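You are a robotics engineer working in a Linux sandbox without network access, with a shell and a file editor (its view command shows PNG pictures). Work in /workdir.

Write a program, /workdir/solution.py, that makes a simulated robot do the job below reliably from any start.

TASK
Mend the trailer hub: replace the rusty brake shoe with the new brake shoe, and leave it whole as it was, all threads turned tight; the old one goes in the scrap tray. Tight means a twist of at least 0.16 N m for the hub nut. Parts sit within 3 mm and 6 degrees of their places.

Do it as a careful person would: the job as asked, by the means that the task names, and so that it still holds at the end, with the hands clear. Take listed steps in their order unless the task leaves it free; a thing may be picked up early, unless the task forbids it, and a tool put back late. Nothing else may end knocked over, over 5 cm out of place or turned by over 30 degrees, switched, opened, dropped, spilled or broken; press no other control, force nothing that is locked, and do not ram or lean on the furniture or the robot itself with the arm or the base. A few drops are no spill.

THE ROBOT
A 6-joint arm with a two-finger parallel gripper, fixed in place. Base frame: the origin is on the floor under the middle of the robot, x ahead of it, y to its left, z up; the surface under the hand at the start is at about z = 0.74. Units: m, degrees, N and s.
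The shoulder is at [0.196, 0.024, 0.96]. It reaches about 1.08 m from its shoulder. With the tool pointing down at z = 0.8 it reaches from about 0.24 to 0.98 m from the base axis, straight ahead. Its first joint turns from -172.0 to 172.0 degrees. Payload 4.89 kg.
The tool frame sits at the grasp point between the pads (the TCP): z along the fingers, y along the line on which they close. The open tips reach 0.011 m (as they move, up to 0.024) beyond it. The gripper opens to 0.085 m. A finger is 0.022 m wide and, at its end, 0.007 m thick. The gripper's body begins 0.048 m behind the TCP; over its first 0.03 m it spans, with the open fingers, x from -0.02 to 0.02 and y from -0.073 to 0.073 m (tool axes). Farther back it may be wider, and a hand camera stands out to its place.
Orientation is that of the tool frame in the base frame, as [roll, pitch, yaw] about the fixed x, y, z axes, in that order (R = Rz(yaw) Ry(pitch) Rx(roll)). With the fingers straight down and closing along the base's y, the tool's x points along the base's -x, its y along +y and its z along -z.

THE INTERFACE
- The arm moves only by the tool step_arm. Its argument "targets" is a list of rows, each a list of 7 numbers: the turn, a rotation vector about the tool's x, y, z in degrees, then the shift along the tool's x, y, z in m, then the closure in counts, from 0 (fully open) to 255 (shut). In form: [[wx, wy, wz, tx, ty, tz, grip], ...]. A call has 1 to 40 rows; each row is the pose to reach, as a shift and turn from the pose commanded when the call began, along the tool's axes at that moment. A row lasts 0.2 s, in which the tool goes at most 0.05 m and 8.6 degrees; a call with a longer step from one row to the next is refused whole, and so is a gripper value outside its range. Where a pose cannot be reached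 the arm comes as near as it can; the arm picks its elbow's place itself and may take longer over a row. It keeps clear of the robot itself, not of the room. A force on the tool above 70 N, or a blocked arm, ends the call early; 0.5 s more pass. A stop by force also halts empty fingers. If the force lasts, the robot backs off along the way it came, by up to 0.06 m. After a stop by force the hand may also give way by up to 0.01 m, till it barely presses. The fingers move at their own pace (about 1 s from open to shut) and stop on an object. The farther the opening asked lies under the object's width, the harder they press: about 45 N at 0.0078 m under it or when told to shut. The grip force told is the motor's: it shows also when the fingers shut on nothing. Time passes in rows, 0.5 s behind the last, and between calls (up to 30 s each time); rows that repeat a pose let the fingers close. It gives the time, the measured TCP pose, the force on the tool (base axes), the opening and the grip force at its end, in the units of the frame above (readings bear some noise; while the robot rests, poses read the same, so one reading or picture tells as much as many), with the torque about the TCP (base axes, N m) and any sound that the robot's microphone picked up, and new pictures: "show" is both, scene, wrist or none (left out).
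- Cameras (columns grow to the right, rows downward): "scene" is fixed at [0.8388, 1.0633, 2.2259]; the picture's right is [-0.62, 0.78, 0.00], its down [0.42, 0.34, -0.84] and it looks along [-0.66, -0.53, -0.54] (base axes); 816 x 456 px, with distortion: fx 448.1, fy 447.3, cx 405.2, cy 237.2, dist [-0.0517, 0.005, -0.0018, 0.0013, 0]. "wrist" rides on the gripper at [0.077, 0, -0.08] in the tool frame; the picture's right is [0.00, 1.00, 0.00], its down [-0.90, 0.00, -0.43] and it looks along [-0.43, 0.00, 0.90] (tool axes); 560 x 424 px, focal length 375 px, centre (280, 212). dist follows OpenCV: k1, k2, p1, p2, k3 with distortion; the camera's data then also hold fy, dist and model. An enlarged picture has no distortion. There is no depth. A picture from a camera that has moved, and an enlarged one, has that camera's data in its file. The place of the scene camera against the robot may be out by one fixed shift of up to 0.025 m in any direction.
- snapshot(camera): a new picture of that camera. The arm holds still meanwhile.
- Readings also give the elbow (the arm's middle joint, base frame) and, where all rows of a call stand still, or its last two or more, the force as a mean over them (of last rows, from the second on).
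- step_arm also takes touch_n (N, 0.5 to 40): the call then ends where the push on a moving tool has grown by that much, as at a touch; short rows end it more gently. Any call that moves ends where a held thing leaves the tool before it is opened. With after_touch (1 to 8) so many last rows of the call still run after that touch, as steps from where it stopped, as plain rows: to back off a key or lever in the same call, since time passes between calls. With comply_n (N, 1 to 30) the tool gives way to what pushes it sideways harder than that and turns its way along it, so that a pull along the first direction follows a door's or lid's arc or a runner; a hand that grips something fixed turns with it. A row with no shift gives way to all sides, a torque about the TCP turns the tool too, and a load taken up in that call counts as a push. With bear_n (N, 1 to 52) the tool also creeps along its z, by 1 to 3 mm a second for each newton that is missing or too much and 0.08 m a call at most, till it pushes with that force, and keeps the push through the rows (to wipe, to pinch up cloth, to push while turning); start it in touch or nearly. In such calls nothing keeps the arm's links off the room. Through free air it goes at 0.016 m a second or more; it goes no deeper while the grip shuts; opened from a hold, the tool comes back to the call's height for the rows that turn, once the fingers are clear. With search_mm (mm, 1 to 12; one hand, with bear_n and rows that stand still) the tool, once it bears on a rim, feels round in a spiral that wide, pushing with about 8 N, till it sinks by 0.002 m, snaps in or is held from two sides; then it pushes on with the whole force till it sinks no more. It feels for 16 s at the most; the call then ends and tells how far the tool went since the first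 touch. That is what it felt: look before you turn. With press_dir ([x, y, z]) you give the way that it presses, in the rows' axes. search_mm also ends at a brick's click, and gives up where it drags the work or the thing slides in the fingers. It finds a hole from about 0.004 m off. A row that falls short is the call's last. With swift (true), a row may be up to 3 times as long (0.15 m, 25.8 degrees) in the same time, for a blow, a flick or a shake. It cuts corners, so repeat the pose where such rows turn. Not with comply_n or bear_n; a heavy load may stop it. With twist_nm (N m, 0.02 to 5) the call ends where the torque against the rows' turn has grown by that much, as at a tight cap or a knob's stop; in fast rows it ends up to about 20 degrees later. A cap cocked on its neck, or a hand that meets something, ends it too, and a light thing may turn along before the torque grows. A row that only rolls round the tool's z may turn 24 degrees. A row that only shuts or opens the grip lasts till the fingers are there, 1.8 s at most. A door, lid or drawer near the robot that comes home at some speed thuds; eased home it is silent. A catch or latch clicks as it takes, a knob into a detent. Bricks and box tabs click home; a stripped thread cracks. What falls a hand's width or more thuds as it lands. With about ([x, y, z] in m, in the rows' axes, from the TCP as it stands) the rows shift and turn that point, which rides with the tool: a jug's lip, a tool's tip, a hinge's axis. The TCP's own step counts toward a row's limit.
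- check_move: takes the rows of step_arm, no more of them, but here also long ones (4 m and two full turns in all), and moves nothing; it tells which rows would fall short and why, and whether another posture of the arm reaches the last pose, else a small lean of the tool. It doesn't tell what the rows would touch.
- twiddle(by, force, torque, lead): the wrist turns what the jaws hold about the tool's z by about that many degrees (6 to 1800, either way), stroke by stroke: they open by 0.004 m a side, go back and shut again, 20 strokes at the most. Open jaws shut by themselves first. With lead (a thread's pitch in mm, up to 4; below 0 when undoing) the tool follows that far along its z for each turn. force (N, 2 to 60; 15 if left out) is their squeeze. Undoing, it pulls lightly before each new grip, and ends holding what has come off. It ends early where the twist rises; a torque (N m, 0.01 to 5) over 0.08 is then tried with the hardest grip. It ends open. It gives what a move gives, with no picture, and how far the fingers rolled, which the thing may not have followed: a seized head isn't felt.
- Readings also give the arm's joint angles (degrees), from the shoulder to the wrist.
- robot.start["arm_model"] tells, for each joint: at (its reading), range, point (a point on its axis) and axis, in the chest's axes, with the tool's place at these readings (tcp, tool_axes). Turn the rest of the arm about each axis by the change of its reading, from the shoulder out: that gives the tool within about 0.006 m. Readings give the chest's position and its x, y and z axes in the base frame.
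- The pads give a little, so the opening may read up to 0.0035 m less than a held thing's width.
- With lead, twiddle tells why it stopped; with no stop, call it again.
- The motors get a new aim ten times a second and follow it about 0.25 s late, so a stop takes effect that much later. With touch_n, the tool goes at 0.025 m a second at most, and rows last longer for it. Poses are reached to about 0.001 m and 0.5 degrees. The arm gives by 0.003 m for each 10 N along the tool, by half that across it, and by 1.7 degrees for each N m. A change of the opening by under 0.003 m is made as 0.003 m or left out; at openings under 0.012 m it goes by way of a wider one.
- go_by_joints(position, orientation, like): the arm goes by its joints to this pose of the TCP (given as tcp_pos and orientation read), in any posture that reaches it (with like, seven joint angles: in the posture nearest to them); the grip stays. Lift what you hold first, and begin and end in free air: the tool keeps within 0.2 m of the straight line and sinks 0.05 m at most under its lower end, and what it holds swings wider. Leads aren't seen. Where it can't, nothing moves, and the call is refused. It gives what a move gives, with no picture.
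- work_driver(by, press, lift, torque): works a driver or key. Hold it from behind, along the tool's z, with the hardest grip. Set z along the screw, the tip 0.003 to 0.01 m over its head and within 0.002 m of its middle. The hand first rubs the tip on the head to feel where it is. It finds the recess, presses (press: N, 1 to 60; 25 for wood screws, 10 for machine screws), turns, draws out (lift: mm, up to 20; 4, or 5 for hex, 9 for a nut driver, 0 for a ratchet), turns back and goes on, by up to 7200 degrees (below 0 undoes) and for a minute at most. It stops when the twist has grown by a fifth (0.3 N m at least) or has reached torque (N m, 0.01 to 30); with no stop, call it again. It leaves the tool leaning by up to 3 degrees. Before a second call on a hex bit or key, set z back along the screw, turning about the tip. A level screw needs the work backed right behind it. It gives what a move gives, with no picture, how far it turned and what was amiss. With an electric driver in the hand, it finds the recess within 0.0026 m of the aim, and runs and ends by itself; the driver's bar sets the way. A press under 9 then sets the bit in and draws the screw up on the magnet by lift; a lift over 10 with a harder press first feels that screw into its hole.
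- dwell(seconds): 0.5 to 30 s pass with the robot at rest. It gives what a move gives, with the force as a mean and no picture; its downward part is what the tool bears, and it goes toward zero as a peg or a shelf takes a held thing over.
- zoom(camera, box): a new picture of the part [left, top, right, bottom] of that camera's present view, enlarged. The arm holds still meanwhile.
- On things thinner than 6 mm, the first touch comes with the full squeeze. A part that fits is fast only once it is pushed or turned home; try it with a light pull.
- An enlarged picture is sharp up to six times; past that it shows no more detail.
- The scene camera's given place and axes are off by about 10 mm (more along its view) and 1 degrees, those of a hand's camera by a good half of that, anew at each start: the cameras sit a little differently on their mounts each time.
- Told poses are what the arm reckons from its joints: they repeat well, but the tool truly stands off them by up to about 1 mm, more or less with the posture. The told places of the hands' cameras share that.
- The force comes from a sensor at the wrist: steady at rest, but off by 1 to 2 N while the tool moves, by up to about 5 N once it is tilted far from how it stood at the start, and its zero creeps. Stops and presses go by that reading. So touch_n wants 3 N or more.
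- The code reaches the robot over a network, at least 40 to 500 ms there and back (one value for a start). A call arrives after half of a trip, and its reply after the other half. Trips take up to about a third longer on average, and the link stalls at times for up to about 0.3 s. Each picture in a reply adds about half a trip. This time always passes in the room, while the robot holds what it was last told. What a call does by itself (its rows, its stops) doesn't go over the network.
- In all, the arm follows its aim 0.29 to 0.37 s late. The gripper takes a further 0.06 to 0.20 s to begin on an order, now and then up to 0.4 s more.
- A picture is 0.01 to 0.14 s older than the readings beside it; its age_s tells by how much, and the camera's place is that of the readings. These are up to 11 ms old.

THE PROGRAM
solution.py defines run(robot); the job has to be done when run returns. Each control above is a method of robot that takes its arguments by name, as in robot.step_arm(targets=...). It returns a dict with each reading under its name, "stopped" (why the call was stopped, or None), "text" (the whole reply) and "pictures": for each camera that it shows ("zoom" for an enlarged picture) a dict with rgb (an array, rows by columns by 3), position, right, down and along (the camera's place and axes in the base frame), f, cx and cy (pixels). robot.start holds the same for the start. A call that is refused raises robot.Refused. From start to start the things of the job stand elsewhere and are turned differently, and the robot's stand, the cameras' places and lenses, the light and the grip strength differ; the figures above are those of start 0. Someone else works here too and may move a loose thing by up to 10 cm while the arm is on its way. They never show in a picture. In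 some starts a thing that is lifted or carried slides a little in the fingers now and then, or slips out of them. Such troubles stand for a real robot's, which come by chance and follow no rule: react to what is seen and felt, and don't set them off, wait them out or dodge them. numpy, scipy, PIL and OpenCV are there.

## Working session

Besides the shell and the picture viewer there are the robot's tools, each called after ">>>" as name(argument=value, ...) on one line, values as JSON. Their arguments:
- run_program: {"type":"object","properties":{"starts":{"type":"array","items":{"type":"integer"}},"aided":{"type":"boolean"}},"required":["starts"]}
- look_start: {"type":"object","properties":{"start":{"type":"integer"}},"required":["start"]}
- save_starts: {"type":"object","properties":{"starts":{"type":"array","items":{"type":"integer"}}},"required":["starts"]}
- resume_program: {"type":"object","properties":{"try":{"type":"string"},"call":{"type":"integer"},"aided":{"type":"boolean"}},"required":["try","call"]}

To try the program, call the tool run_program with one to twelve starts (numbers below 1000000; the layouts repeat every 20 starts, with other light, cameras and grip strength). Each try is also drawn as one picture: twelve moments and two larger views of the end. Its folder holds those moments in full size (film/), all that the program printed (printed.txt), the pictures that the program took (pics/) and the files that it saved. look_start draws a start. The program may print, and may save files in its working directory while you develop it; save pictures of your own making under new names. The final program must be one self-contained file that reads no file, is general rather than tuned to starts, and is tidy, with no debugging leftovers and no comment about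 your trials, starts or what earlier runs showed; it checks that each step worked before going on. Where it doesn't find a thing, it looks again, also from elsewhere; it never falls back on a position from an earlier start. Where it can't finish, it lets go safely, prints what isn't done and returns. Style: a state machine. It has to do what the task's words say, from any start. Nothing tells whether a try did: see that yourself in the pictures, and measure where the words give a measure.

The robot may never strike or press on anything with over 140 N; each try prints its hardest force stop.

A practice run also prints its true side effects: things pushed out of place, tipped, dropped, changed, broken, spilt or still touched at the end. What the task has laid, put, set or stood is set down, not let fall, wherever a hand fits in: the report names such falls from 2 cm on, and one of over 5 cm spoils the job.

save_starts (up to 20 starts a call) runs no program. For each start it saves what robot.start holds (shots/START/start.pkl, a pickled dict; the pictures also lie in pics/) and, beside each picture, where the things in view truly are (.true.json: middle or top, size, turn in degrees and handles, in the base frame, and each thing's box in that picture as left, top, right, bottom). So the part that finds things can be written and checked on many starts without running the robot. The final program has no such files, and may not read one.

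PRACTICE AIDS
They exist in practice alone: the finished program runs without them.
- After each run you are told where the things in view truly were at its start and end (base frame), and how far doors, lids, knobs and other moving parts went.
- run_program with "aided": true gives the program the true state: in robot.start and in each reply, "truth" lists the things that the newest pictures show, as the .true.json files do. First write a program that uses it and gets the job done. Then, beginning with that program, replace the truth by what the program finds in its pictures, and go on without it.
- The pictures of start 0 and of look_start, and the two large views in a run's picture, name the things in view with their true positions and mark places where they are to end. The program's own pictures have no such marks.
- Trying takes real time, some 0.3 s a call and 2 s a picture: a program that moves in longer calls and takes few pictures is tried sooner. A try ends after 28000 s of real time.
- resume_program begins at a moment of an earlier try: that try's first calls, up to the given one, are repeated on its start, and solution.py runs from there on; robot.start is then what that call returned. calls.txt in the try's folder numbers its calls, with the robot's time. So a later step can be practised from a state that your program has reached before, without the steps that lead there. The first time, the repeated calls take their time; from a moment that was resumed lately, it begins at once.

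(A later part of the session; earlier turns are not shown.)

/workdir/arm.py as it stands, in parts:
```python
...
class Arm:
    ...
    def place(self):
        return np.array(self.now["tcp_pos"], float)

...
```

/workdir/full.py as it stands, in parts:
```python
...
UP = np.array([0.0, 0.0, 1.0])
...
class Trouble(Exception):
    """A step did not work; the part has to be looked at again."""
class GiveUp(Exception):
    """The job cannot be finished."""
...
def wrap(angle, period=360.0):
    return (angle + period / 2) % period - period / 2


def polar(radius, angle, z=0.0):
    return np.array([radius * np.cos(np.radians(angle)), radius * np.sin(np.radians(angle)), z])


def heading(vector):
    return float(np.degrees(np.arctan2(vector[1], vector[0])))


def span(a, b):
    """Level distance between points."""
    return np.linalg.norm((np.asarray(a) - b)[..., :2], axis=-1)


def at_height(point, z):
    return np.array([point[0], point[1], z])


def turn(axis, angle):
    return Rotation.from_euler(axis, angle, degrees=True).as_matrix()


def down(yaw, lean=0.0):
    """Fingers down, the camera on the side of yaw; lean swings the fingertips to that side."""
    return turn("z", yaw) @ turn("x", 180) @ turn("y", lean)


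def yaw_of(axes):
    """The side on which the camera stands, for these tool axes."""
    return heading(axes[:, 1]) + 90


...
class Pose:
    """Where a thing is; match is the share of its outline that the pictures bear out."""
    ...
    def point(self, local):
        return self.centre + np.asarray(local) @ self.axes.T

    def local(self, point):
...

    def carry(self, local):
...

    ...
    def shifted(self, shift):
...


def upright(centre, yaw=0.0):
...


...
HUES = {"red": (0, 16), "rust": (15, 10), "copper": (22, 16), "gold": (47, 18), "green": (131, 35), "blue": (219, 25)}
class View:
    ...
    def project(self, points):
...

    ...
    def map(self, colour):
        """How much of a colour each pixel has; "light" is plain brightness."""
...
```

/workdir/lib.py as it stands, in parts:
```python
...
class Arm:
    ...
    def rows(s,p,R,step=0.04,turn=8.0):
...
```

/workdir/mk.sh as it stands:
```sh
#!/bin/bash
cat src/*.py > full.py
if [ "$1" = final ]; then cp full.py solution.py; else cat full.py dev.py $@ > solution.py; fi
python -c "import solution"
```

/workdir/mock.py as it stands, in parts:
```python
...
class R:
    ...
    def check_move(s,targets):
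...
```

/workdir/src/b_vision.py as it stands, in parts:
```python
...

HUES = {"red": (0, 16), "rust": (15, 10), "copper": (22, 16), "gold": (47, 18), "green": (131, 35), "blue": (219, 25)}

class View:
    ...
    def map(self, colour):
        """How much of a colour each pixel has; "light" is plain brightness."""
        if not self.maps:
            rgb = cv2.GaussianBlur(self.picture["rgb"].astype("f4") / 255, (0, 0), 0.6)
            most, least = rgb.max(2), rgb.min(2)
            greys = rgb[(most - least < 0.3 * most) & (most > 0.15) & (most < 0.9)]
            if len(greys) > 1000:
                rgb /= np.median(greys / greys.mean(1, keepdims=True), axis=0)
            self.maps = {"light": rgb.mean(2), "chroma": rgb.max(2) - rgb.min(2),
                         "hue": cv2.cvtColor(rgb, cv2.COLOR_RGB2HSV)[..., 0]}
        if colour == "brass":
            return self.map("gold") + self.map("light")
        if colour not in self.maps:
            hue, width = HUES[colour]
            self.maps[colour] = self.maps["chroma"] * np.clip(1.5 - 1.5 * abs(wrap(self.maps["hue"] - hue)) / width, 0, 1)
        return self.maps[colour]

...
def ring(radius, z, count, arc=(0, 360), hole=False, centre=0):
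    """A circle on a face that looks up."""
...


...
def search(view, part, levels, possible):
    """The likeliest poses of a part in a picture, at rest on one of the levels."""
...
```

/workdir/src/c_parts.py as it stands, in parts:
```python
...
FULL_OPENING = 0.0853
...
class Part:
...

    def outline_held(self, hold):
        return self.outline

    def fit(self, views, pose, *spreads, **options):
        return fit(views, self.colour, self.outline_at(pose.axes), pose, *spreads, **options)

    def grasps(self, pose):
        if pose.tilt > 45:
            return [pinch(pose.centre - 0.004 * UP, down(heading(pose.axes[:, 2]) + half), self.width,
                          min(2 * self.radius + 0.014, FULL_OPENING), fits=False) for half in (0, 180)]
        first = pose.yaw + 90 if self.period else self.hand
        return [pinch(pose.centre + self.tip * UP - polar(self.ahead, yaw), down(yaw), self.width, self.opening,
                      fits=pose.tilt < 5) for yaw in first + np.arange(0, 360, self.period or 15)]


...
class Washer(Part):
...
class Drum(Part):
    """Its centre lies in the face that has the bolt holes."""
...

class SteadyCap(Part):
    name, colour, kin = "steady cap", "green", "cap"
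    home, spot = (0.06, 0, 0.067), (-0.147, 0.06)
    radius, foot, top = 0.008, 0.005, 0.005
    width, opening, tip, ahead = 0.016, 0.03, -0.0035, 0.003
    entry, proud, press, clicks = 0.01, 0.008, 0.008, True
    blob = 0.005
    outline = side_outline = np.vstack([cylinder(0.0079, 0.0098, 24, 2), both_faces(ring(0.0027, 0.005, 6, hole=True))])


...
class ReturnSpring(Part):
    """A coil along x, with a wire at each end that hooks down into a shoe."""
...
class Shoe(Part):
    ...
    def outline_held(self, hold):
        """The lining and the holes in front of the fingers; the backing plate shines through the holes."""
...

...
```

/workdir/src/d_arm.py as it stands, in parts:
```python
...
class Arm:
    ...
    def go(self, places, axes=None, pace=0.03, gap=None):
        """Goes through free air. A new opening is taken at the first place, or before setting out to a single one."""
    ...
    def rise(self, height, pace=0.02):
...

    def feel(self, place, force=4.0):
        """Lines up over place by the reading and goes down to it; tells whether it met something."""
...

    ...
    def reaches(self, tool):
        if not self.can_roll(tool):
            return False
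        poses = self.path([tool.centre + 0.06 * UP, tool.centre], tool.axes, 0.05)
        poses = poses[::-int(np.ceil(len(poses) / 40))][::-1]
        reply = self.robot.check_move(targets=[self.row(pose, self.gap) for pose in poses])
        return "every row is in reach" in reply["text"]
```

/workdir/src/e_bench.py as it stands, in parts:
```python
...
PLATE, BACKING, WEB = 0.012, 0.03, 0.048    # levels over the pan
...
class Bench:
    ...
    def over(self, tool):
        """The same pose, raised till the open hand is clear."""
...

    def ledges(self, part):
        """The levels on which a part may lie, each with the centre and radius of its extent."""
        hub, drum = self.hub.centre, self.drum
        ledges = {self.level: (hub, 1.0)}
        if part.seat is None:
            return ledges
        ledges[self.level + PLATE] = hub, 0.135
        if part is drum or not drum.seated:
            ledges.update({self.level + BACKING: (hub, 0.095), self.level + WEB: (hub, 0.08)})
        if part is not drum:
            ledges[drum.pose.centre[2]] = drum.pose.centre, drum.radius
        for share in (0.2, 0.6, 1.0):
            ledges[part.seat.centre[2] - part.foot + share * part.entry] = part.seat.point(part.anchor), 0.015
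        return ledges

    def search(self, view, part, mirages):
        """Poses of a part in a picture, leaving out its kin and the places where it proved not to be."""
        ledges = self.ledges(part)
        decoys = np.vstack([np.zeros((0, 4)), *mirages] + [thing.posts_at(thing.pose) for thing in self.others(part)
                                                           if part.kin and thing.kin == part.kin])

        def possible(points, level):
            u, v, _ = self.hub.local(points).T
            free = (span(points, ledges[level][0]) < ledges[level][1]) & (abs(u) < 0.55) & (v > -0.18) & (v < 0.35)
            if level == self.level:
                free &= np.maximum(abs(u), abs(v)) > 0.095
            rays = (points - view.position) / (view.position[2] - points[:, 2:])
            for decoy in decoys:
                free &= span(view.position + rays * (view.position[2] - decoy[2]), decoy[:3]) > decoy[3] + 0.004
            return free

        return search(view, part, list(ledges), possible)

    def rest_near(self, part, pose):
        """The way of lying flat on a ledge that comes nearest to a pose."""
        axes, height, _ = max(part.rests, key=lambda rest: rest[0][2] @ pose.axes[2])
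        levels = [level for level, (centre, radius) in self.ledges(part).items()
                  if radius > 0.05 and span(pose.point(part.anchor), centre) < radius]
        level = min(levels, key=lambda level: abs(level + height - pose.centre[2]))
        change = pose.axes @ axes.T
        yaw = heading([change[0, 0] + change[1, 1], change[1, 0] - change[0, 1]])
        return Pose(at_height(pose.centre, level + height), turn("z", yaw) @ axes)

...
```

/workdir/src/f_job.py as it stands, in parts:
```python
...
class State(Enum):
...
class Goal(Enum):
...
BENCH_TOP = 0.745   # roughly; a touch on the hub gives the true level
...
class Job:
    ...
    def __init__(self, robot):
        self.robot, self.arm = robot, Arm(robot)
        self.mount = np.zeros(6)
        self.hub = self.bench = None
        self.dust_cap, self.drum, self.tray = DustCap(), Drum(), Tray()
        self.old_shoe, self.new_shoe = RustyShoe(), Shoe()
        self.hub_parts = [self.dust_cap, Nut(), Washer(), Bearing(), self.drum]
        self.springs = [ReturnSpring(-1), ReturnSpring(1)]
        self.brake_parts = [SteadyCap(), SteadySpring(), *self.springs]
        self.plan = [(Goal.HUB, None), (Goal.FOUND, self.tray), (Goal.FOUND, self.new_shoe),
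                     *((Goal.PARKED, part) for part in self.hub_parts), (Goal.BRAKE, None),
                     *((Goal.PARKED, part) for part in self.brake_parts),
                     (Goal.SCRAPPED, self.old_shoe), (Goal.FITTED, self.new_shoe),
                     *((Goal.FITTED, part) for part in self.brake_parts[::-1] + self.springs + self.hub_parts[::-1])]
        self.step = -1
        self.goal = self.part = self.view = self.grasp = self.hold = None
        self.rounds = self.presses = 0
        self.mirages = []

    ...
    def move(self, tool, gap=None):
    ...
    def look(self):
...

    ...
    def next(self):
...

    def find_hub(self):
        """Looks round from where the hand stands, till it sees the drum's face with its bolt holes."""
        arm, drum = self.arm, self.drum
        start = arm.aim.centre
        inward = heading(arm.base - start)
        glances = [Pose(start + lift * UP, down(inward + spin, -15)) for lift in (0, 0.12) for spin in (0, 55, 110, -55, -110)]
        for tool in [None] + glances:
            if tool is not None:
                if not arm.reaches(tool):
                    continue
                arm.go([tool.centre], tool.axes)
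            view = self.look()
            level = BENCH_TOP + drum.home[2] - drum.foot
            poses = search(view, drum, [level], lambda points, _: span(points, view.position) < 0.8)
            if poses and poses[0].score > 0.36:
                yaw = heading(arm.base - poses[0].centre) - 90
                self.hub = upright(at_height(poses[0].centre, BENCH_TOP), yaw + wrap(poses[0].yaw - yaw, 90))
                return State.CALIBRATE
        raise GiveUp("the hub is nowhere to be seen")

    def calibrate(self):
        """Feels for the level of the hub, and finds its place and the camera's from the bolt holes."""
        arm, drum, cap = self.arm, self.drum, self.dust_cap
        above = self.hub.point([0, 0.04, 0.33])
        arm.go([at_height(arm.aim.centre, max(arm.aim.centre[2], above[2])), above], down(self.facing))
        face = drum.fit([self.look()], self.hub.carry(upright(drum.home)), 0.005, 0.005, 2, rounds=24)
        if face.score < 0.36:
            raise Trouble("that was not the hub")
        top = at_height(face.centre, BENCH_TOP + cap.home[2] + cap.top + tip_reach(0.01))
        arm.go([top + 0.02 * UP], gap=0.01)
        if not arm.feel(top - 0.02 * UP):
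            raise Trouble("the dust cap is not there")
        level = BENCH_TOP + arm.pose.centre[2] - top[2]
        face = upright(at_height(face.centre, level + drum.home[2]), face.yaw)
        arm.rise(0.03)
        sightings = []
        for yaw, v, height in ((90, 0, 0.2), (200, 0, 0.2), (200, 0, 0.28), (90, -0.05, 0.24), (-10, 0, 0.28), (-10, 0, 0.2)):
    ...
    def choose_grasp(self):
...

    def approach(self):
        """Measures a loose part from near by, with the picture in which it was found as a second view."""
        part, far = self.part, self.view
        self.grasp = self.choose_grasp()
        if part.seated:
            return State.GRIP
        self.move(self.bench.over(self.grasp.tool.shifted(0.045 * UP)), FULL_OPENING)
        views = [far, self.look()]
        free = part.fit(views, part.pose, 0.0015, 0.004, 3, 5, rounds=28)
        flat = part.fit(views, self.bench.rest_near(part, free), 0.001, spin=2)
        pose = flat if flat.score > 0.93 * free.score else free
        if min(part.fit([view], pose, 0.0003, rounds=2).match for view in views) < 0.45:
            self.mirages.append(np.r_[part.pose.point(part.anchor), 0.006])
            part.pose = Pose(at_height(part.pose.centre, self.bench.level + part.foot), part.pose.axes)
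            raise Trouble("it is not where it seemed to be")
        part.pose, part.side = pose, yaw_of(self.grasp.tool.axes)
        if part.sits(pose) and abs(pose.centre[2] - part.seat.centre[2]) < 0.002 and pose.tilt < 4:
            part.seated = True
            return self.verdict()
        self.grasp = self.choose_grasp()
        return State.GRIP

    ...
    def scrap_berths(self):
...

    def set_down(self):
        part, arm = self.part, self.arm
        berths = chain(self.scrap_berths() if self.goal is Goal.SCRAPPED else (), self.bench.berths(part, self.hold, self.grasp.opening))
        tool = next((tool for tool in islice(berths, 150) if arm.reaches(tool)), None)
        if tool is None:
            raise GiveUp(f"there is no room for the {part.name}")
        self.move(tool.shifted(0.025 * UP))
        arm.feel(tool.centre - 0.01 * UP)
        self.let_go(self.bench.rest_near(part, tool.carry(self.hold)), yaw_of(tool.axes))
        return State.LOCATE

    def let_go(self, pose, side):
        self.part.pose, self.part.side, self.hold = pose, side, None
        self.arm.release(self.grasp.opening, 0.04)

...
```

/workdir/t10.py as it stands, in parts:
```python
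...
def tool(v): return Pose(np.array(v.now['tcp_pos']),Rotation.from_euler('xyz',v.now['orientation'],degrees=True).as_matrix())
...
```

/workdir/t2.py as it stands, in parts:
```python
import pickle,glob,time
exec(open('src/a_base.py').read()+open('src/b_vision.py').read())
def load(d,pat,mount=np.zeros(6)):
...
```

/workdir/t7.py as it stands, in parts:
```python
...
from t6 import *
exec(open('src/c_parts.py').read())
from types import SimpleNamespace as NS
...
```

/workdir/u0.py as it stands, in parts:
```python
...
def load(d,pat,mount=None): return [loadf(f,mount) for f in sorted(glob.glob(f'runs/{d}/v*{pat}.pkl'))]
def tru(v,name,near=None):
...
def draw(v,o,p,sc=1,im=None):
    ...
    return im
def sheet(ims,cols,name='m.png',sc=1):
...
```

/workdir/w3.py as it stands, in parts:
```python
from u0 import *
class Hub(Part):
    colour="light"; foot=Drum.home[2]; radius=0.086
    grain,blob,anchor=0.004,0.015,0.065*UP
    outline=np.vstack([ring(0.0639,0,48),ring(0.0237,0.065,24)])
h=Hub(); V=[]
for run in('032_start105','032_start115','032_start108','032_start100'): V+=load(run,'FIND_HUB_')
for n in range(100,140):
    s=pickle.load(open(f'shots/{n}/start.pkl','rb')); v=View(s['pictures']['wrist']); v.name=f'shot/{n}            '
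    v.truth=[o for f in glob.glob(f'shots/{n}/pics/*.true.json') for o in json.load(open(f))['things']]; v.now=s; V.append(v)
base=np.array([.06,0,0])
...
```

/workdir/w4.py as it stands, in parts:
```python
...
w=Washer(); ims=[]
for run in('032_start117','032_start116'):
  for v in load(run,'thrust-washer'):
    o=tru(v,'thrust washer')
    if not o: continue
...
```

View /workdir/m.png

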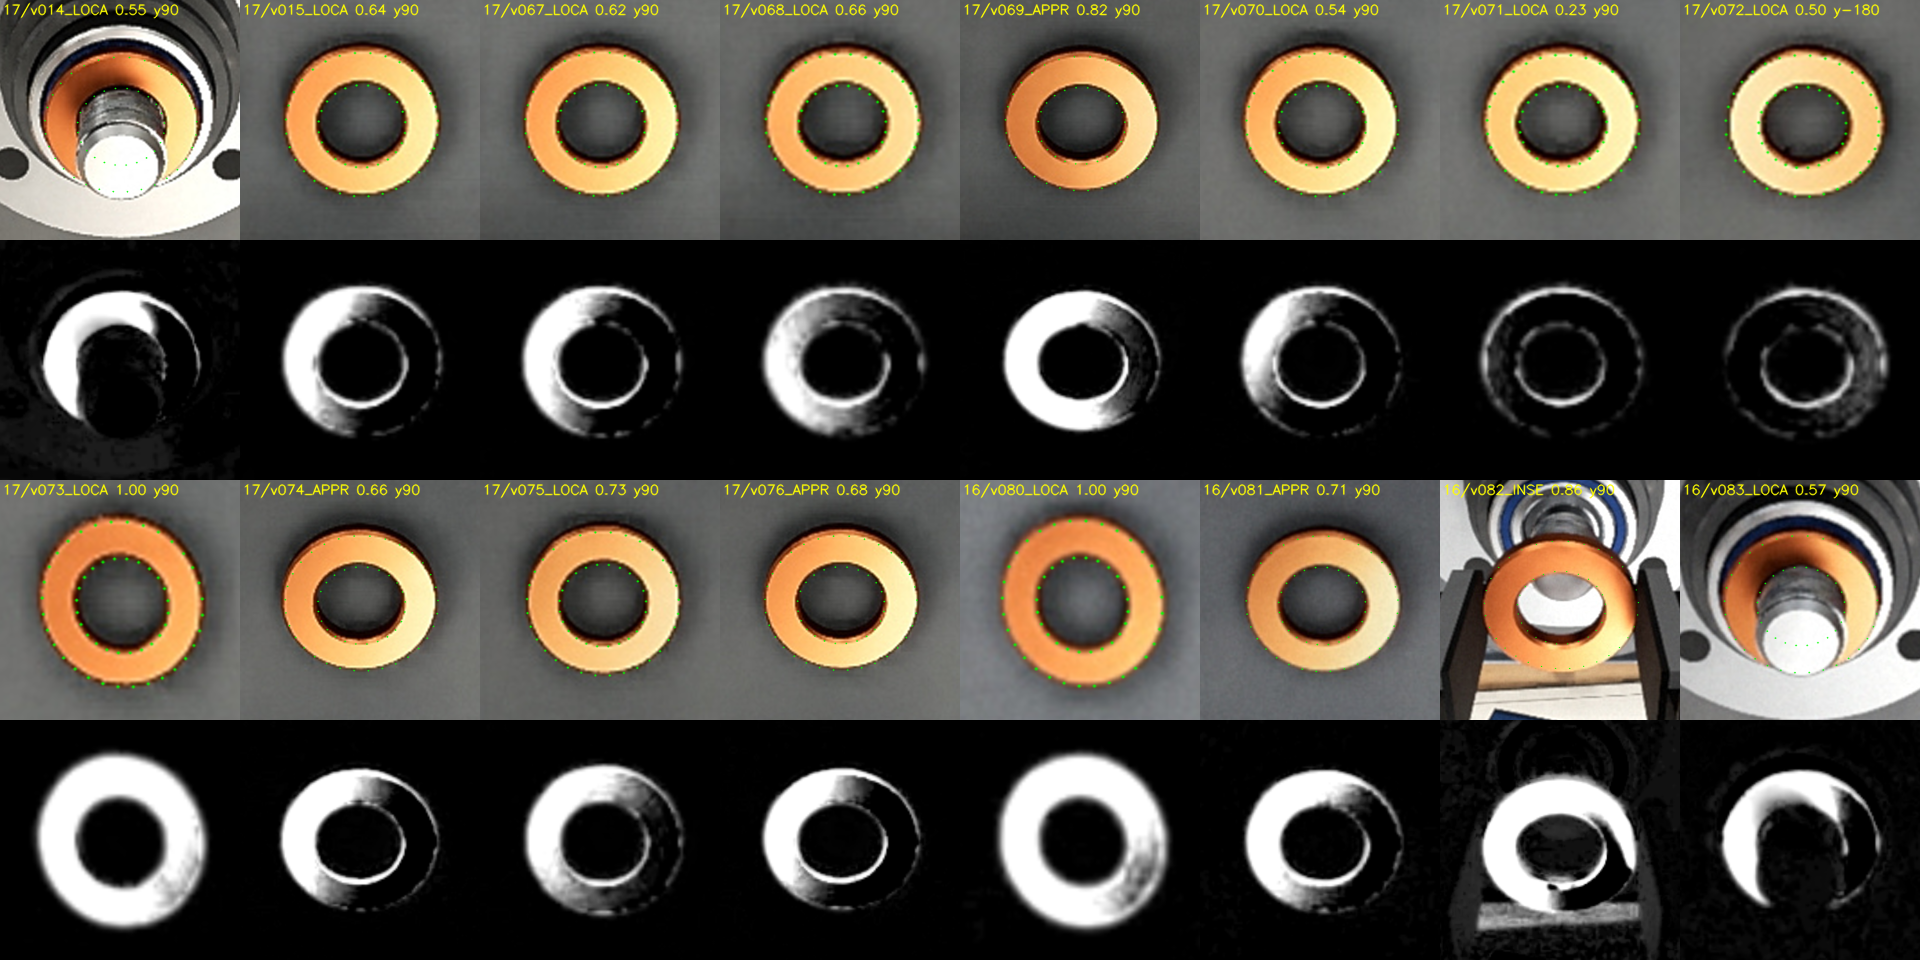

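```bash
cd /workdir; cat > w5.py <<'E'
from u0 import *
w=Washer()
V=[v for run in('032_start117','032_start116') for v in load(run,'thrust-washer')]
N=[v for run in('032_start117','032_start116') for v in load(run,'small-bearing')+load(run,'hub-nut')]
for hue in((22,16),(28,30),(30,36)):
  HUES['copper']=hue; out=[]; neg=[]
  for v in V:
    v.maps.pop('copper',None); o=tru(v,'thrust washer')
    if not o: continue
    p=upright(o['centre']); px=v.project(p.centre).astype(int)
    if not(50<px[0]<510 and 50<px[1]<374): continue
    f=w.fit([v],p,.0005); out.append((f.match,f.score,span(f.centre,p.centre)*1000))
  for v in N:
    v.maps.pop('copper',None); p=upright(v.hub.point(w.home))
    if span(v.tool.centre,p.centre)<.02: neg.append(v.name[15:31]+'%.2f'%w.fit([v],p,.001).match)
  out=np.array(out); print(hue,np.sort(out[:,0]).round(2),'score',out[:,1].mean().round(2),'err',out[:,2].mean().round(2),out[:,2].max().round(2)); print(neg)
E
python w5.py; grep -E "APPROACH|INSERT" runs/032_start116/printed.txt | cut -c1-150
```

```text
(22, 16) [0.23 0.36 0.38 0.41 0.41 0.41 0.43 0.43 0.45 0.48 0.48 0.5  0.54 0.54
 0.55 0.55 0.57 0.59 0.62 0.64 0.64 0.64 0.66 0.66 0.66 0.68 0.68 0.71
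 0.71 0.73 0.82 0.86 0.89 1.   1.   1.   1.   1.  ] score 0.26 err 1.56 2.96
['17/v016_LOCATE_s0.02', '17/v065_INSERT_s0.00', '17/v066_LOCATE_s0.02', '17/v012_LOCATE_h0.32', '17/v081_INSERT_h0.62', '17/v082_LOCATE_h0.43', '16/v016_LOCATE_s0.02', '16/v060_INSERT_s0.02', '16/v061_LOCATE_s0.02', '16/v012_LOCATE_h0.36', '16/v086_INSERT_h0.59', '16/v087_LOCATE_h0.45']
(28, 30) [0.48 0.54 0.55 0.57 0.7  0.7  0.73 0.73 0.75 0.75 0.75 0.77 0.82 0.84
 0.86 0.88 0.88 0.88 0.88 0.89 0.91 0.91 0.91 0.95 0.95 0.95 0.96 0.96
 0.98 0.98 1.   1.   1.   1.   1.   1.   1.   1.  ] score 0.37 err 1.11 3.03
['17/v016_LOCATE_s0.00', '17/v065_INSERT_s0.00', '17/v066_LOCATE_s0.02', '17/v012_LOCATE_h0.41', '17/v081_INSERT_h0.68', '17/v082_LOCATE_h0.41', '16/v016_LOCATE_s0.02', '16/v060_INSERT_s0.00', '16/v061_LOCATE_s0.09', '16/v012_LOCATE_h0.43', '16/v086_INSERT_h0.70', '16/v087_LOCATE_h0.48']
(30, 36) [0.5  0.64 0.71 0.73 0.73 0.73 0.75 0.75 0.86 0.86 0.86 0.88 0.89 0.91
 0.91 0.93 0.93 0.95 0.95 0.95 0.96 0.96 0.96 0.96 0.98 0.98 1.   1.
 1.   1.   1.   1.   1.   1.   1.   1.   1.   1.  ] score 0.4 err 0.95 2.6
['17/v016_LOCATE_s0.00', '17/v065_INSERT_s0.00', '17/v066_LOCATE_s0.02', '17/v012_LOCATE_h0.41', '17/v081_INSERT_h0.68', '17/v082_LOCATE_h0.43', '16/v016_LOCATE_s0.02', '16/v060_INSERT_s0.00', '16/v061_LOCATE_s0.09', '16/v012_LOCATE_h0.46', '16/v086_INSERT_h0.70', '16/v087_LOCATE_h0.46']
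  APPROACH v33 0.98/0.58d6.6t1 0.98/0.59d0.7t0 (156 1 16) tilt 0 err(-1 -1 1) true tilt 0
  INSERT v34 0.96/0.56d0.9t0 1.00/0.76d3.9t2 (-71 -25 116)
  APPROACH v37 0.93/0.46d0.2t3 0.88/0.45d0.0t0 (-76 77 2) tilt 0 err(-0 -0 -0) true tilt 0
  INSERT v38 0.42/0.12d0.6t0 0.41/0.13d1.0t2 (0 -42 113)
  APPROACH v41 0.91/0.45d0.2t1 0.88/0.45d0.0t0 (76 77 2) tilt 0 err(-0 -0 -0) true tilt 0
  INSERT v42 0.84/0.31d1.1t0 0.86/0.32d0.2t2 (-1 40 114)
  APPROACH v45 1.00/0.48d9.8t7 1.00/0.45d4.2t0 (-132 16 6) tilt 0 err(-0 -0 1) true tilt 0
  INSERT v46 0.97/0.34d0.4t0 (-57 -0 115)
  APPROACH v49 1.00/0.35d0.9t1 1.00/0.35d0.3t0 (-146 60 5) tilt 0 err(-0 0 0) true tilt 0
  INSERT v50 0.91/0.29d0.4t0 (-57 0 128)
  APPROACH v55 1.00/0.53d0.4t0 1.00/0.53d0.1t0 (-259 -45 50) tilt 0 err(-0 1 1) true tilt 0
  INSERT v56 0.74/0.40d0.3t0 (-1 1 141)
  APPROACH v59 1.00/0.44d0.7t1 1.00/0.44d0.3t0 (-160 137 7) tilt 0 err(0 -0 1) true tilt 0
  INSERT v60 1.00/0.36d0.2t0 (0 0 175)
  APPROACH v66 0.84/0.37d1.8t10 0.85/0.34d0.8t0 (33 142 2) tilt 10 err(-0 0 -1) true tilt 0
  APPROACH v71 0.84/0.35d1.9t8 0.81/0.32d0.9t0 (139 140 1) tilt 8 err(-0 -0 -1) true tilt 0
  APPROACH v76 0.84/0.36d2.9t8 0.82/0.30d1.5t0 (138 140 1) tilt 8 err(1 -0 -2) true tilt 0
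  APPROACH v81 0.84/0.36d2.3t6 0.80/0.34d0.8t0 (140 140 3) tilt 0 err(-1 0 0) true tilt 0
  INSERT v82 0.80/0.32d0.8t0 (-0 -0 182)
  APPROACH v85 1.00/0.78d0.8t1 1.00/0.78d0.3t0 (-33 141 8) tilt 0 err(-1 1 0) true tilt 0
  INSERT v86 0.98/0.62d0.3t0 (0 -0 156)
  APPROACH v89 1.00/0.55d0.2t1 1.00/0.55d0.2t0 (-245 115 23) tilt 0 err(-0 -0 -0) true tilt 0
  INSERT v90 0.76/0.28d0.9t0 (0 -0 189)
```

```bash
cd /workdir; cat > w5.py <<'E'
from u0 import *
w=Washer()
V=[v for run in('032_start117','032_start116') for v in load(run,'thrust-washer')]
N=[v for run in('032_start117','032_start116') for v in load(run,'small-bearing')+load(run,'hub-nut')]
HUES['copper']=(30,36)
def setmap(v,kind):
    v.maps.pop('copper',None); c=v.map('copper'); l=v.map('light')
    v.maps['copper']={0:c,1:np.clip(c/.15,0,1)*l,2:np.clip((c-.03)/.1,0,1)*l,3:c+l,4:np.clip(c/.25,0,1)*l}[kind]
for kind in range(5):
  out=[]; neg=[]; seat=[]
  for v in V:
    setmap(v,kind); o=tru(v,'thrust washer')
    if not o: continue
    p=upright(o['centre']); px=v.project(p.centre).astype(int)
    if not(50<px[0]<510 and 50<px[1]<374): continue
    f=w.fit([v],p,.0005); r=(f.match,f.score,span(f.centre,p.centre)*1000)
    (seat if span(p.centre,v.hub.centre)<.01 else out).append(r)
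  for v in N:
    setmap(v,kind); p=upright(v.hub.point(w.home))
    if span(v.tool.centre,p.centre)<.02 and 'bearing' in v.name: neg.append('%.2f'%w.fit([v],p,.001).match)
  out=np.array(out); print(kind,'pan min match',out[:,0].min().round(2),'score',out[:,1].mean().round(2),'err',out[:,2].mean().round(2),out[:,2].max().round(2),'seat',np.array(seat)[:,0].round(2),np.array(seat)[:,2].round(1),'neg',neg)
E
python w5.py
```

```text
0 pan min match 0.5 score 0.41 err 0.97 2.6 seat [0.73 0.96 0.73 0.75 0.91 0.75] [1.1 0.8 1.1 0.8 0.6 0.8] neg ['0.00', '0.00', '0.02', '0.02', '0.00', '0.09']
1 pan min match 1.0 score 0.63 err 0.67 1.24 seat [0.73 0.79 0.7  0.71 0.82 0.73] [1.2 0.8 1.4 0.5 1.5 0.9] neg ['0.29', '0.12', '0.04', '0.34', '0.14', '0.41']
2 pan min match 1.0 score 0.63 err 0.66 1.27 seat [0.79 0.79 0.75 0.71 0.82 0.75] [0.8 0.8 1.  0.5 1.5 0.8] neg ['0.09', '0.11', '0.05', '0.05', '0.05', '0.38']
3 pan min match 1.0 score 0.77 err 0.78 1.31 seat [0.77 0.89 0.77 0.77 0.93 0.79] [1.2 0.9 1.3 1.  0.4 1. ] neg ['0.48', '0.34', '0.50', '0.57', '0.30', '0.54']
4 pan min match 1.0 score 0.64 err 0.68 1.16 seat [0.75 0.75 0.73 0.75 0.86 0.75] [0.8 0.9 1.  0.4 1.2 0.5] neg ['0.20', '0.07', '0.04', '0.29', '0.11', '0.32']
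```

```bash
cd /workdir; cat > w6.py <<'E'
from u0 import *
s=ReturnSpring(1); ims=[]; ms=[]
for run in('032_start117','032_start116'):
  for v in load(run,'INSERT_return-spring'):
    p=v.tool.carry(v.hold); f=fit([v],'red',s.outline,p,.001,spin=1)
    ims.append(draw(v,s.outline,f)); ms.append(cv2.cvtColor(np.clip(v.map('red')*600,0,255).astype('u1'),cv2.COLOR_GRAY2BGR)); print(f.match)
sheet(ims+ms,4,sc=.85)
E
python w6.py
```

```text
0.46875
0.8125
0.40625
0.84375
```

View /workdir/m.png

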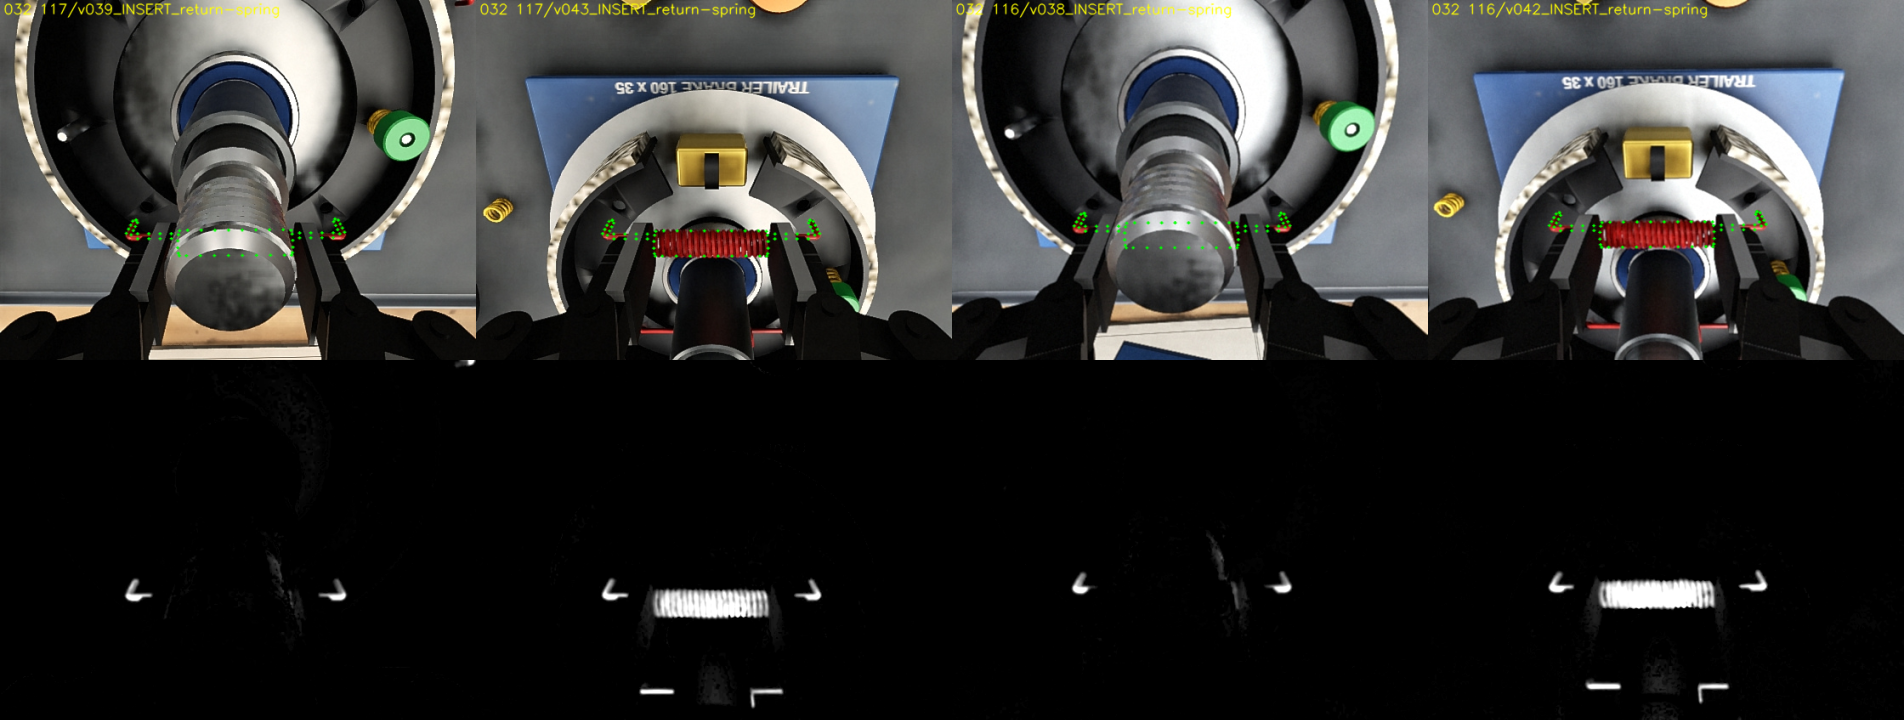

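```bash
cd /workdir; cp -r src src_032; cat > ed.py <<'E'
def rep(f,a,b):
    s=open('src/'+f).read(); assert s.count(a)==1,(f,a,s.count(a)); open('src/'+f,'w').write(s.replace(a,b))
def between(f,a,b,new):
    s=open('src/'+f).read(); i=s.index(a); j=s.index(b,i); open('src/'+f,'w').write(s[:i]+new+s[j:])
E
cat > e1.py <<'E'
from ed import *
rep('b_vision.py','"copper": (22, 16)','"warm": (30, 36)')
rep('b_vision.py','''            return self.map("gold") + self.map("light")
        if colour not in self.maps:
''','''            return self.map("gold") + self.map("light")
        if colour == "copper":
            return np.clip(10 * self.map("warm") - 0.5, 0, 1) * self.map("light")
        if colour not in self.maps:
''')
rep('c_parts.py','''class SteadyCap(Part):''','''class Hub(Part):
    """The hub as a whole: the drum's bright face with the dust cap over it."""
    colour = "light"
    radius, foot = Drum.radius, Drum.home[2]
    grain, blob, anchor = 0.004, 0.015, 0.065 * UP
    outline = np.vstack([ring(0.0639, 0, 48), ring(0.0237, 0.065, 24)])


class SteadyCap(Part):''')
rep('c_parts.py','''    def grasps(self, pose):
        """By the ends of the coil''','''    def outline_held(self, hold):
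        """The hooks, which stand out beside the fingers."""
        return self.outline[abs(self.outline[:, 0]) > 0.033]

    def grasps(self, pose):
        """By the ends of the coil''')
rep('d_arm.py','''        poses = poses[::-int(np.ceil(len(poses) / 40))][::-1]
        reply = self.robot.check_move(targets=[self.row(pose, self.gap) for pose in poses])
        return "every row is in reach" in reply["text"]''','''        rows = [self.row(pose, self.gap) for pose in poses[::-int(np.ceil(len(poses) / 40))][::-1]]
        for before, row in zip(rows, rows[1:]):
            if np.linalg.norm(np.subtract(row[:3], before[:3])) > 180:      # the turn has passed half a circle
                row[:3] = map(float, np.multiply(row[:3], 1 - 360 / np.linalg.norm(row[:3])))
        return "every row is in reach" in self.robot.check_move(targets=rows)["text"]''')
between('f_job.py','    def find_hub(self):','        top = at_height(face.centre','''    def find_hub(self):
        """Swings the hand round the robot, high up and looking outward, till it sees the hub."""
        arm = self.arm
        first = heading(arm.aim.centre - arm.base)
        for swing in (0, 35, -35, 70, -70, 105, -105):
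            bearings = np.linspace(heading(arm.aim.centre - arm.base), first + swing, 4)
            if abs(bearings[-1]) > 135:
                continue
            arm.go([at_height(arm.base + polar(0.5, bearing), BENCH_TOP + 0.42) for bearing in bearings],
                   down(first + swing + 180, -12), gap=FULL_OPENING)
            poses = search(self.look(), Hub(), [BENCH_TOP], lambda points, _: abs(span(points, arm.base) - 0.7) < 0.3)
            if poses and poses[0].score > 0.33:
                self.hub = upright(at_height(poses[0].centre, BENCH_TOP), heading(arm.base - poses[0].centre) - 90)
                return State.CALIBRATE
        raise Trouble("it is nowhere to be seen")

    def calibrate(self):
        """Feels for the level of the hub, and finds its place and the camera's from the bolt holes."""
        arm, drum, cap = self.arm, self.drum, self.dust_cap
        arm.go([self.hub.point([0, 0.06, 0.3])], down(self.facing))
        faces = search(self.look(), drum, [BENCH_TOP + drum.home[2] - drum.foot], lambda points, _: span(points, self.hub.centre) < 0.06)
        if not faces or faces[0].score < 0.36:
            raise Trouble("that was not the hub")
        face = upright(faces[0].centre, self.hub.yaw + wrap(faces[0].yaw - self.hub.yaw, 90))
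''')
rep('f_job.py','''                     (Goal.SCRAPPED, self.old_shoe), (Goal.FITTED''','''                     (Goal.FOUND, self.tray), (Goal.SCRAPPED, self.old_shoe), (Goal.FITTED''')
between('f_job.py','    def approach(self):','            self.mirages.append','''    def approach(self):
        """Measures a loose part from near by and from two sides."""
        part, views = self.part, [self.view]
        self.grasp = self.choose_grasp()
        if part.seated:
            return State.GRIP
        near = self.grasp.tool.shifted(0.045 * UP)
        asides = (self.bench.over(Pose(near.centre, turn("z", spin) @ near.axes)) for spin in (60, -60))
        aside = next(filter(self.arm.reaches, sorted(asides, key=lambda tool: tool.centre[2])), None)
        for tool in filter(None, (aside, self.bench.over(near))):
            self.move(tool, FULL_OPENING)
            views.append(self.look())
        free = part.fit(views, part.pose, 0.0015, 0.004, 3, 5, rounds=28)
        flat = part.fit(views, self.bench.rest_near(part, free), 0.001, spin=2)
        pose = flat if flat.score > 0.88 * free.score else free
        matches = [part.fit([view], pose, 0.0003, rounds=2).match for view in views]
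        if min(max(matches[:-1]), matches[-1]) < 0.45:
''')
between('f_job.py','    def set_down(self):','    def let_go','''    def choose_berth(self, blocked):
        berths = self.bench.berths(self.part, self.hold, self.grasp.opening)
        if self.goal is Goal.SCRAPPED and blocked is None:
            berths = chain(self.scrap_berths(), berths)
        for tool in islice((tool for tool in berths if blocked is None or span(tool.centre, blocked) > 0.08), 150):
            if self.arm.reaches(tool):
                return tool
        raise GiveUp(f"there is no room for the {self.part.name}")

    def set_down(self):
        """Lowers the part till it rests; if it meets something too early, tries another place."""
        part, arm, blocked = self.part, self.arm, None
        while True:
            tool = self.choose_berth(blocked)
            self.move(tool.shifted(0.035 * UP))
            arm.feel(tool.centre - 0.01 * UP)
            if blocked is not None or arm.pose.centre[2] < tool.centre[2] + 0.009:
                break
            blocked = tool.centre
            arm.rise(0.03)
        self.let_go(self.bench.rest_near(part, tool.carry(self.hold)), yaw_of(tool.axes))
        return State.LOCATE

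''')
between('e_bench.py','    def ledges(self, part):','    def search(self','''    def ledges(self, part):
        """The levels on which a part may lie, each with a test for the points that belong to it."""
        def within(centre, radius):
            return lambda points: span(points, centre) < radius

        def off_hub(points):
            return abs(self.hub.local(points)[..., :2]).max(-1)

        hub, drum = self.hub.centre, self.drum
        ledges = {self.level: lambda points: off_hub(points) > 0.095}
        if part.seat is not None:
            ledges[self.level + PLATE] = lambda points: off_hub(points) < 0.1
            if part is drum or not drum.seated:
                ledges.update({self.level + BACKING: within(hub, 0.095), self.level + WEB: within(hub, 0.08)})
            if part is not drum:
                ledges[drum.pose.centre[2]] = within(drum.pose.centre, drum.radius)
        return ledges

''')
rep('e_bench.py','''        ledges = self.ledges(part)
        decoys''','''        ledges = self.ledges(part)
        for share in (0.2, 0.6, 1.0) if part.seat is not None else ():     # caught on its pin
            ledges[part.seat.centre[2] - part.foot + share * part.entry] = lambda points: span(points, part.seat.point(part.anchor)) < 0.015
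        decoys''')
rep('e_bench.py','''            free = (span(points, ledges[level][0]) < ledges[level][1]) & (abs(u) < 0.55) & (v > -0.18) & (v < 0.35)
            if level == self.level:
                free &= np.maximum(abs(u), abs(v)) > 0.095
''','''            free = ledges[level](points) & (abs(u) < 0.55) & (v > -0.18) & (v < 0.35)
''')
rep('e_bench.py','''        levels = [level for level, (centre, radius) in self.ledges(part).items()
                  if radius > 0.05 and span(pose.point(part.anchor), centre) < radius]
        level = min(levels, key=lambda level: abs(level + height - pose.centre[2]))''','''        levels = [level for level, holds in self.ledges(part).items() if holds(pose.point(part.anchor))]
        level = min(levels or [self.level], key=lambda level: abs(level + height - pose.centre[2]))''')
E
python e1.py && ./mk.sh && cat mock.py | head -70
```

```text
import sys,pickle,glob,time
G={}; exec(compile(''.join(open(f).read() for f in sorted(glob.glob('src/*.py'))),'full.py','exec'),G); globals().update(G)
open('full.py','w').write(''.join(open(f).read() for f in sorted(glob.glob('src/*.py'))))
class R:
    class Refused(Exception): pass
    def __init__(s,n):
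        s.start=pickle.load(open(f'shots/{n}/start.pkl','rb')); s.P=Pose(np.array(s.start['tcp_pos']),Rotation.from_euler('xyz',s.start['orientation'],degrees=True).as_matrix())
        s.t=0; s.calls=0; s.w=FULL_OPENING; s.j6=s.start['joint angles'][6]; s.j1=s.start['joint angles'][0]; s.turned=0; s.pics=0; s.room=1
    def rep(s,stopped=None,text=''):
        return {'stopped':stopped,'text':text,'tcp_pos':s.P.centre,'orientation':Rotation.from_matrix(s.P.axes).as_euler('xyz',degrees=True),'force':[0,0,0],'grip_width':s.w,'joint angles':[s.j1,0,0,0,0,0,s.j6]}
    def step_arm(s,targets,touch_n=None):
        s.calls+=1; P0=s.P; prev=P0; st=sys._getframe(3).f_code.co_name if sys._getframe(2).f_code.co_name!='x' else ''
        assert 1<=len(targets)<=40
        for r in targets:
            P=P0.carry(Pose(np.array(r[3:6]),Rotation.from_rotvec(r[:3],degrees=True).as_matrix())); d=prev.relate(P); rv=Rotation.from_matrix(d.axes).as_rotvec(degrees=True)
            assert np.linalg.norm(d.centre)<=.05 and (np.linalg.norm(rv)<=8.6 or np.linalg.norm(rv[:2])<.01 and abs(rv[2])<=24),(d,rv)
            j1=J.arm.posture(P)[0]; s.j6+=wrap(j1-s.j1)-wrap(yaw_of(P.axes)-yaw_of(prev.axes)); s.j1=j1; assert abs(s.j6)<175.5,s.j6
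            w=FULL_OPENING*(1-r[6]/255)
            if J.grasp and s.state in('GRIP','LOOSEN','INSERT','SET_DOWN'): w=max(w,J.grasp.width)
            s.t+=.2+abs(w-s.w)*10; s.w=w; prev=P
            if J.bench and not touch_n and s.state not in('PRESS','LOOSEN'):
                room=hand_room(P,w,J.bench.posts(J.part))
                if room<s.room: s.room=room
        s.t+=.8; s.P=prev
        if touch_n and s.state!='GRIP':
            s.P=prev.shifted({'CALIBRATE':.02,'SET_DOWN':.01,'INSERT':.004,'PRESS':.003}[s.state]*UP); return s.rep('changed by as much as was asked')
        if s.state=='PRESS': return s.rep(None,'heard: snap')
        return s.rep()
    def check_move(s,targets):
        s.calls+=1; s.t+=.3; P=s.P.point(targets[-1][3:6]); return {'text':'every row is in reach' if span(P,J.arm.base)<.9 else 'no'}
    def twiddle(s,**k): s.t+=60; s.w=.045; return s.rep('rose to the torque')
    def snapshot(s,camera):
        s.pics+=1; s.t+=.5; p=dict(s.start['pictures']['wrist']); p['position']=s.P.point([.077,0,-.08]); A=s.P.axes
        p['right'],p['down'],p['along']=A@[0,1,0],A@[-.9,0,-.43],A@[-.43,0,.9]; return {'pictures':{'wrist':p}}
HUB=upright([.665,-.283,.745],45)
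def fit_(views,colour,outline,pose,*a,**k):
    ok=not(colour=='rust' and r.state=='SURVEY' and abs(wrap(pose.yaw-45))<90); return Pose(pose.centre,pose.axes,1.*ok,1.*ok)
def search_(view,part,levels,possible):
    possible(view.position+view.rays(np.array([[100.,100],[200,200]]))*.2,levels[0])
    p={'brake drum':HUB.carry(upright([0,0,.0825])),'scrap tray':HUB.carry(upright([.335,.075,.015])),'new brake shoe':HUB.carry(upright(np.array([.19,.06,.0165])-polar(.0485,SY),SY))}[part.name]; p.match=p.score=1; return [p]
SY=float(sys.argv[1]) if len(sys.argv)>1 else 200
G['fit']=fit_; G['search']=search_; G['calibrate']=lambda s,g:(np.zeros(6),g,.2)
r=R(1); J=Job(r)
for st in State:
    n=st.name.lower()
    if hasattr(Job,n):
        def w(f,st):
            def g(self):
                r.state=st.name; r.room=1; t=time.time(); x=f(self)
                if st.name in('SET_DOWN','INSERT','GRIP') or r.room<.006 or time.time()-t>.5: print(f'{r.t:5.0f} {st.name:9} {self.part and self.part.name}',HUB.local(r.P.centre).round(3),'yaw %.0f room %.3f cpu %.1f'%(wrap(yaw_of(r.P.axes)-45),r.room,time.time()-t))
                return x
            return g
        setattr(Job,n,w(getattr(Job,n),st))
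J.run(); print(r.t,r.calls,r.pics)
```

```bash
cd /workdir; sed -i "s/p={'brake drum':/p={None:HUB.carry(upright([0,0,.0825])),'brake drum':/" mock.py mock2.py; python mock.py | tail -50; python mock2.py | tail -5
```

```text
   51 GRIP      dust cap [0.    0.    0.148] yaw 90 room 0.006 cpu 0.0
   64 SET_DOWN  dust cap [-0.245  0.115  0.087] yaw 90 room 0.036 cpu 0.1
   76 GRIP      hub nut [0.   0.   0.15] yaw 90 room 0.003 cpu 0.0
   98 SET_DOWN  hub nut [-0.033  0.142  0.066] yaw 90 room 0.015 cpu 0.2
  109 GRIP      thrust washer [0.    0.    0.141] yaw 90 room 0.001 cpu 0.0
  119 SET_DOWN  thrust washer [0.033 0.142 0.063] yaw 90 room 0.016 cpu 0.1
  130 GRIP      small bearing [0.    0.    0.131] yaw 90 room 0.001 cpu 0.0
  143 SET_DOWN  small bearing [-0.16   0.138  0.068] yaw 90 room 0.011 cpu 0.1
  155 GRIP      brake drum [0.  0.  0.1] yaw 90 room 0.005 cpu 0.0
  167 SET_DOWN  brake drum [-0.26  -0.045  0.108] yaw 90 room 0.073 cpu 0.1
  189 GRIP      steady cap [-0.057  0.     0.087] yaw -180 room 0.000 cpu 0.0
  201 SET_DOWN  steady cap [-0.144  0.06   0.065] yaw -180 room 0.023 cpu 0.1
  213 GRIP      steady spring [-0.057  0.     0.075] yaw -180 room 0.000 cpu 0.0
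  222 SET_DOWN  steady spring [-0.13   0.015  0.067] yaw -180 room 0.010 cpu 0.1
  236 GRIP      return spring [-0.     0.041  0.073] yaw 90 room 0.003 cpu 0.1
  246 SET_DOWN  return spring [0.077 0.077 0.077] yaw 45 room 0.005 cpu 0.2
  262 GRIP      return spring [ 0.    -0.041  0.073] yaw 90 room -0.004 cpu 0.1
  272 SET_DOWN  return spring [-0.077  0.077  0.077] yaw 135 room 0.005 cpu 0.2
  293 GRIP      rusty brake shoe [-0.07   0.025  0.074] yaw 70 room -0.011 cpu 0.1
  305 SET_DOWN  rusty brake shoe [0.307 0.107 0.088] yaw 70 room 0.012 cpu 0.2
  320 APPROACH  new brake shoe [0.179 0.029 0.089] yaw 130 room 0.049 cpu 0.7
  325 GRIP      new brake shoe [0.179 0.029 0.044] yaw 130 room 0.031 cpu 0.0
  337 INSERT    new brake shoe [-0.07  -0.025  0.114] yaw 110 room -0.011 cpu 0.2
  357 GRIP      return spring [-0.077  0.077  0.037] yaw 135 room 0.003 cpu 0.0
  367 INSERT    return spring [ 0.    -0.041  0.113] yaw 90 room -0.004 cpu 0.2
  390 GRIP      return spring [0.077 0.077 0.037] yaw 45 room 0.003 cpu 0.0
  400 INSERT    return spring [-0.     0.041  0.113] yaw 90 room 0.005 cpu 0.2
  416 APPROACH  steady spring [-0.13   0.015  0.072] yaw -180 room 0.013 cpu 1.3
  421 GRIP      steady spring [-0.13   0.015  0.027] yaw -180 room 0.010 cpu 0.0
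  430 INSERT    steady spring [-0.057  0.     0.115] yaw -180 room 0.000 cpu 0.1
  443 APPROACH  steady cap [-0.144  0.06   0.07 ] yaw -180 room 0.019 cpu 1.3
  448 GRIP      steady cap [-0.144  0.06   0.025] yaw -180 room 0.023 cpu 0.0
  457 INSERT    steady cap [-0.057  0.     0.127] yaw -180 room 0.001 cpu 0.1
  490 GRIP      brake drum [-0.26  -0.045  0.068] yaw 90 room 0.081 cpu 0.0
  505 INSERT    brake drum [0.   0.   0.14] yaw 90 room 0.005 cpu 0.1
  518 APPROACH  small bearing [-0.16   0.138  0.073] yaw 90 room 0.015 cpu 1.3
  523 GRIP      small bearing [-0.16   0.138  0.028] yaw 90 room 0.011 cpu 0.0
  534 INSERT    small bearing [0.    0.    0.171] yaw 90 room 0.003 cpu 0.1
  555 APPROACH  thrust washer [0.033 0.142 0.068] yaw 90 room 0.016 cpu 1.4
  560 GRIP      thrust washer [0.033 0.142 0.023] yaw 90 room 0.016 cpu 0.0
  571 INSERT    thrust washer [0.    0.    0.181] yaw 90 room 0.003 cpu 0.1
  585 APPROACH  hub nut [-0.033  0.142  0.071] yaw 90 room 0.016 cpu 0.5
  590 GRIP      hub nut [-0.033  0.142  0.026] yaw 90 room 0.024 cpu 0.0
  598 INSERT    hub nut [0.   0.   0.15] yaw 90 room 0.011 cpu 0.1
  659 TIGHTEN   hub nut [0.   0.   0.19] yaw 90 room 0.005 cpu 0.0
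  674 APPROACH  dust cap [-0.245  0.115  0.092] yaw 90 room 0.095 cpu 1.3
  679 GRIP      dust cap [-0.245  0.115  0.047] yaw 90 room 0.083 cpu 0.0
  690 INSERT    dust cap [0.    0.    0.188] yaw 90 room 0.014 cpu 0.2
The hub has its new shoe and is whole again; the rusty shoe is in the scrap tray.
702.5244313725514 351 85
  PRESS fast True
  LOCATE v84 1.00/1.00d0.0t0 seated no truth
#27 fit the dust cap t=700 call=436
The hub has its new shoe and is whole again; the rusty shoe is in the scrap tray.
END t 702.5244313725514 calls 437
```

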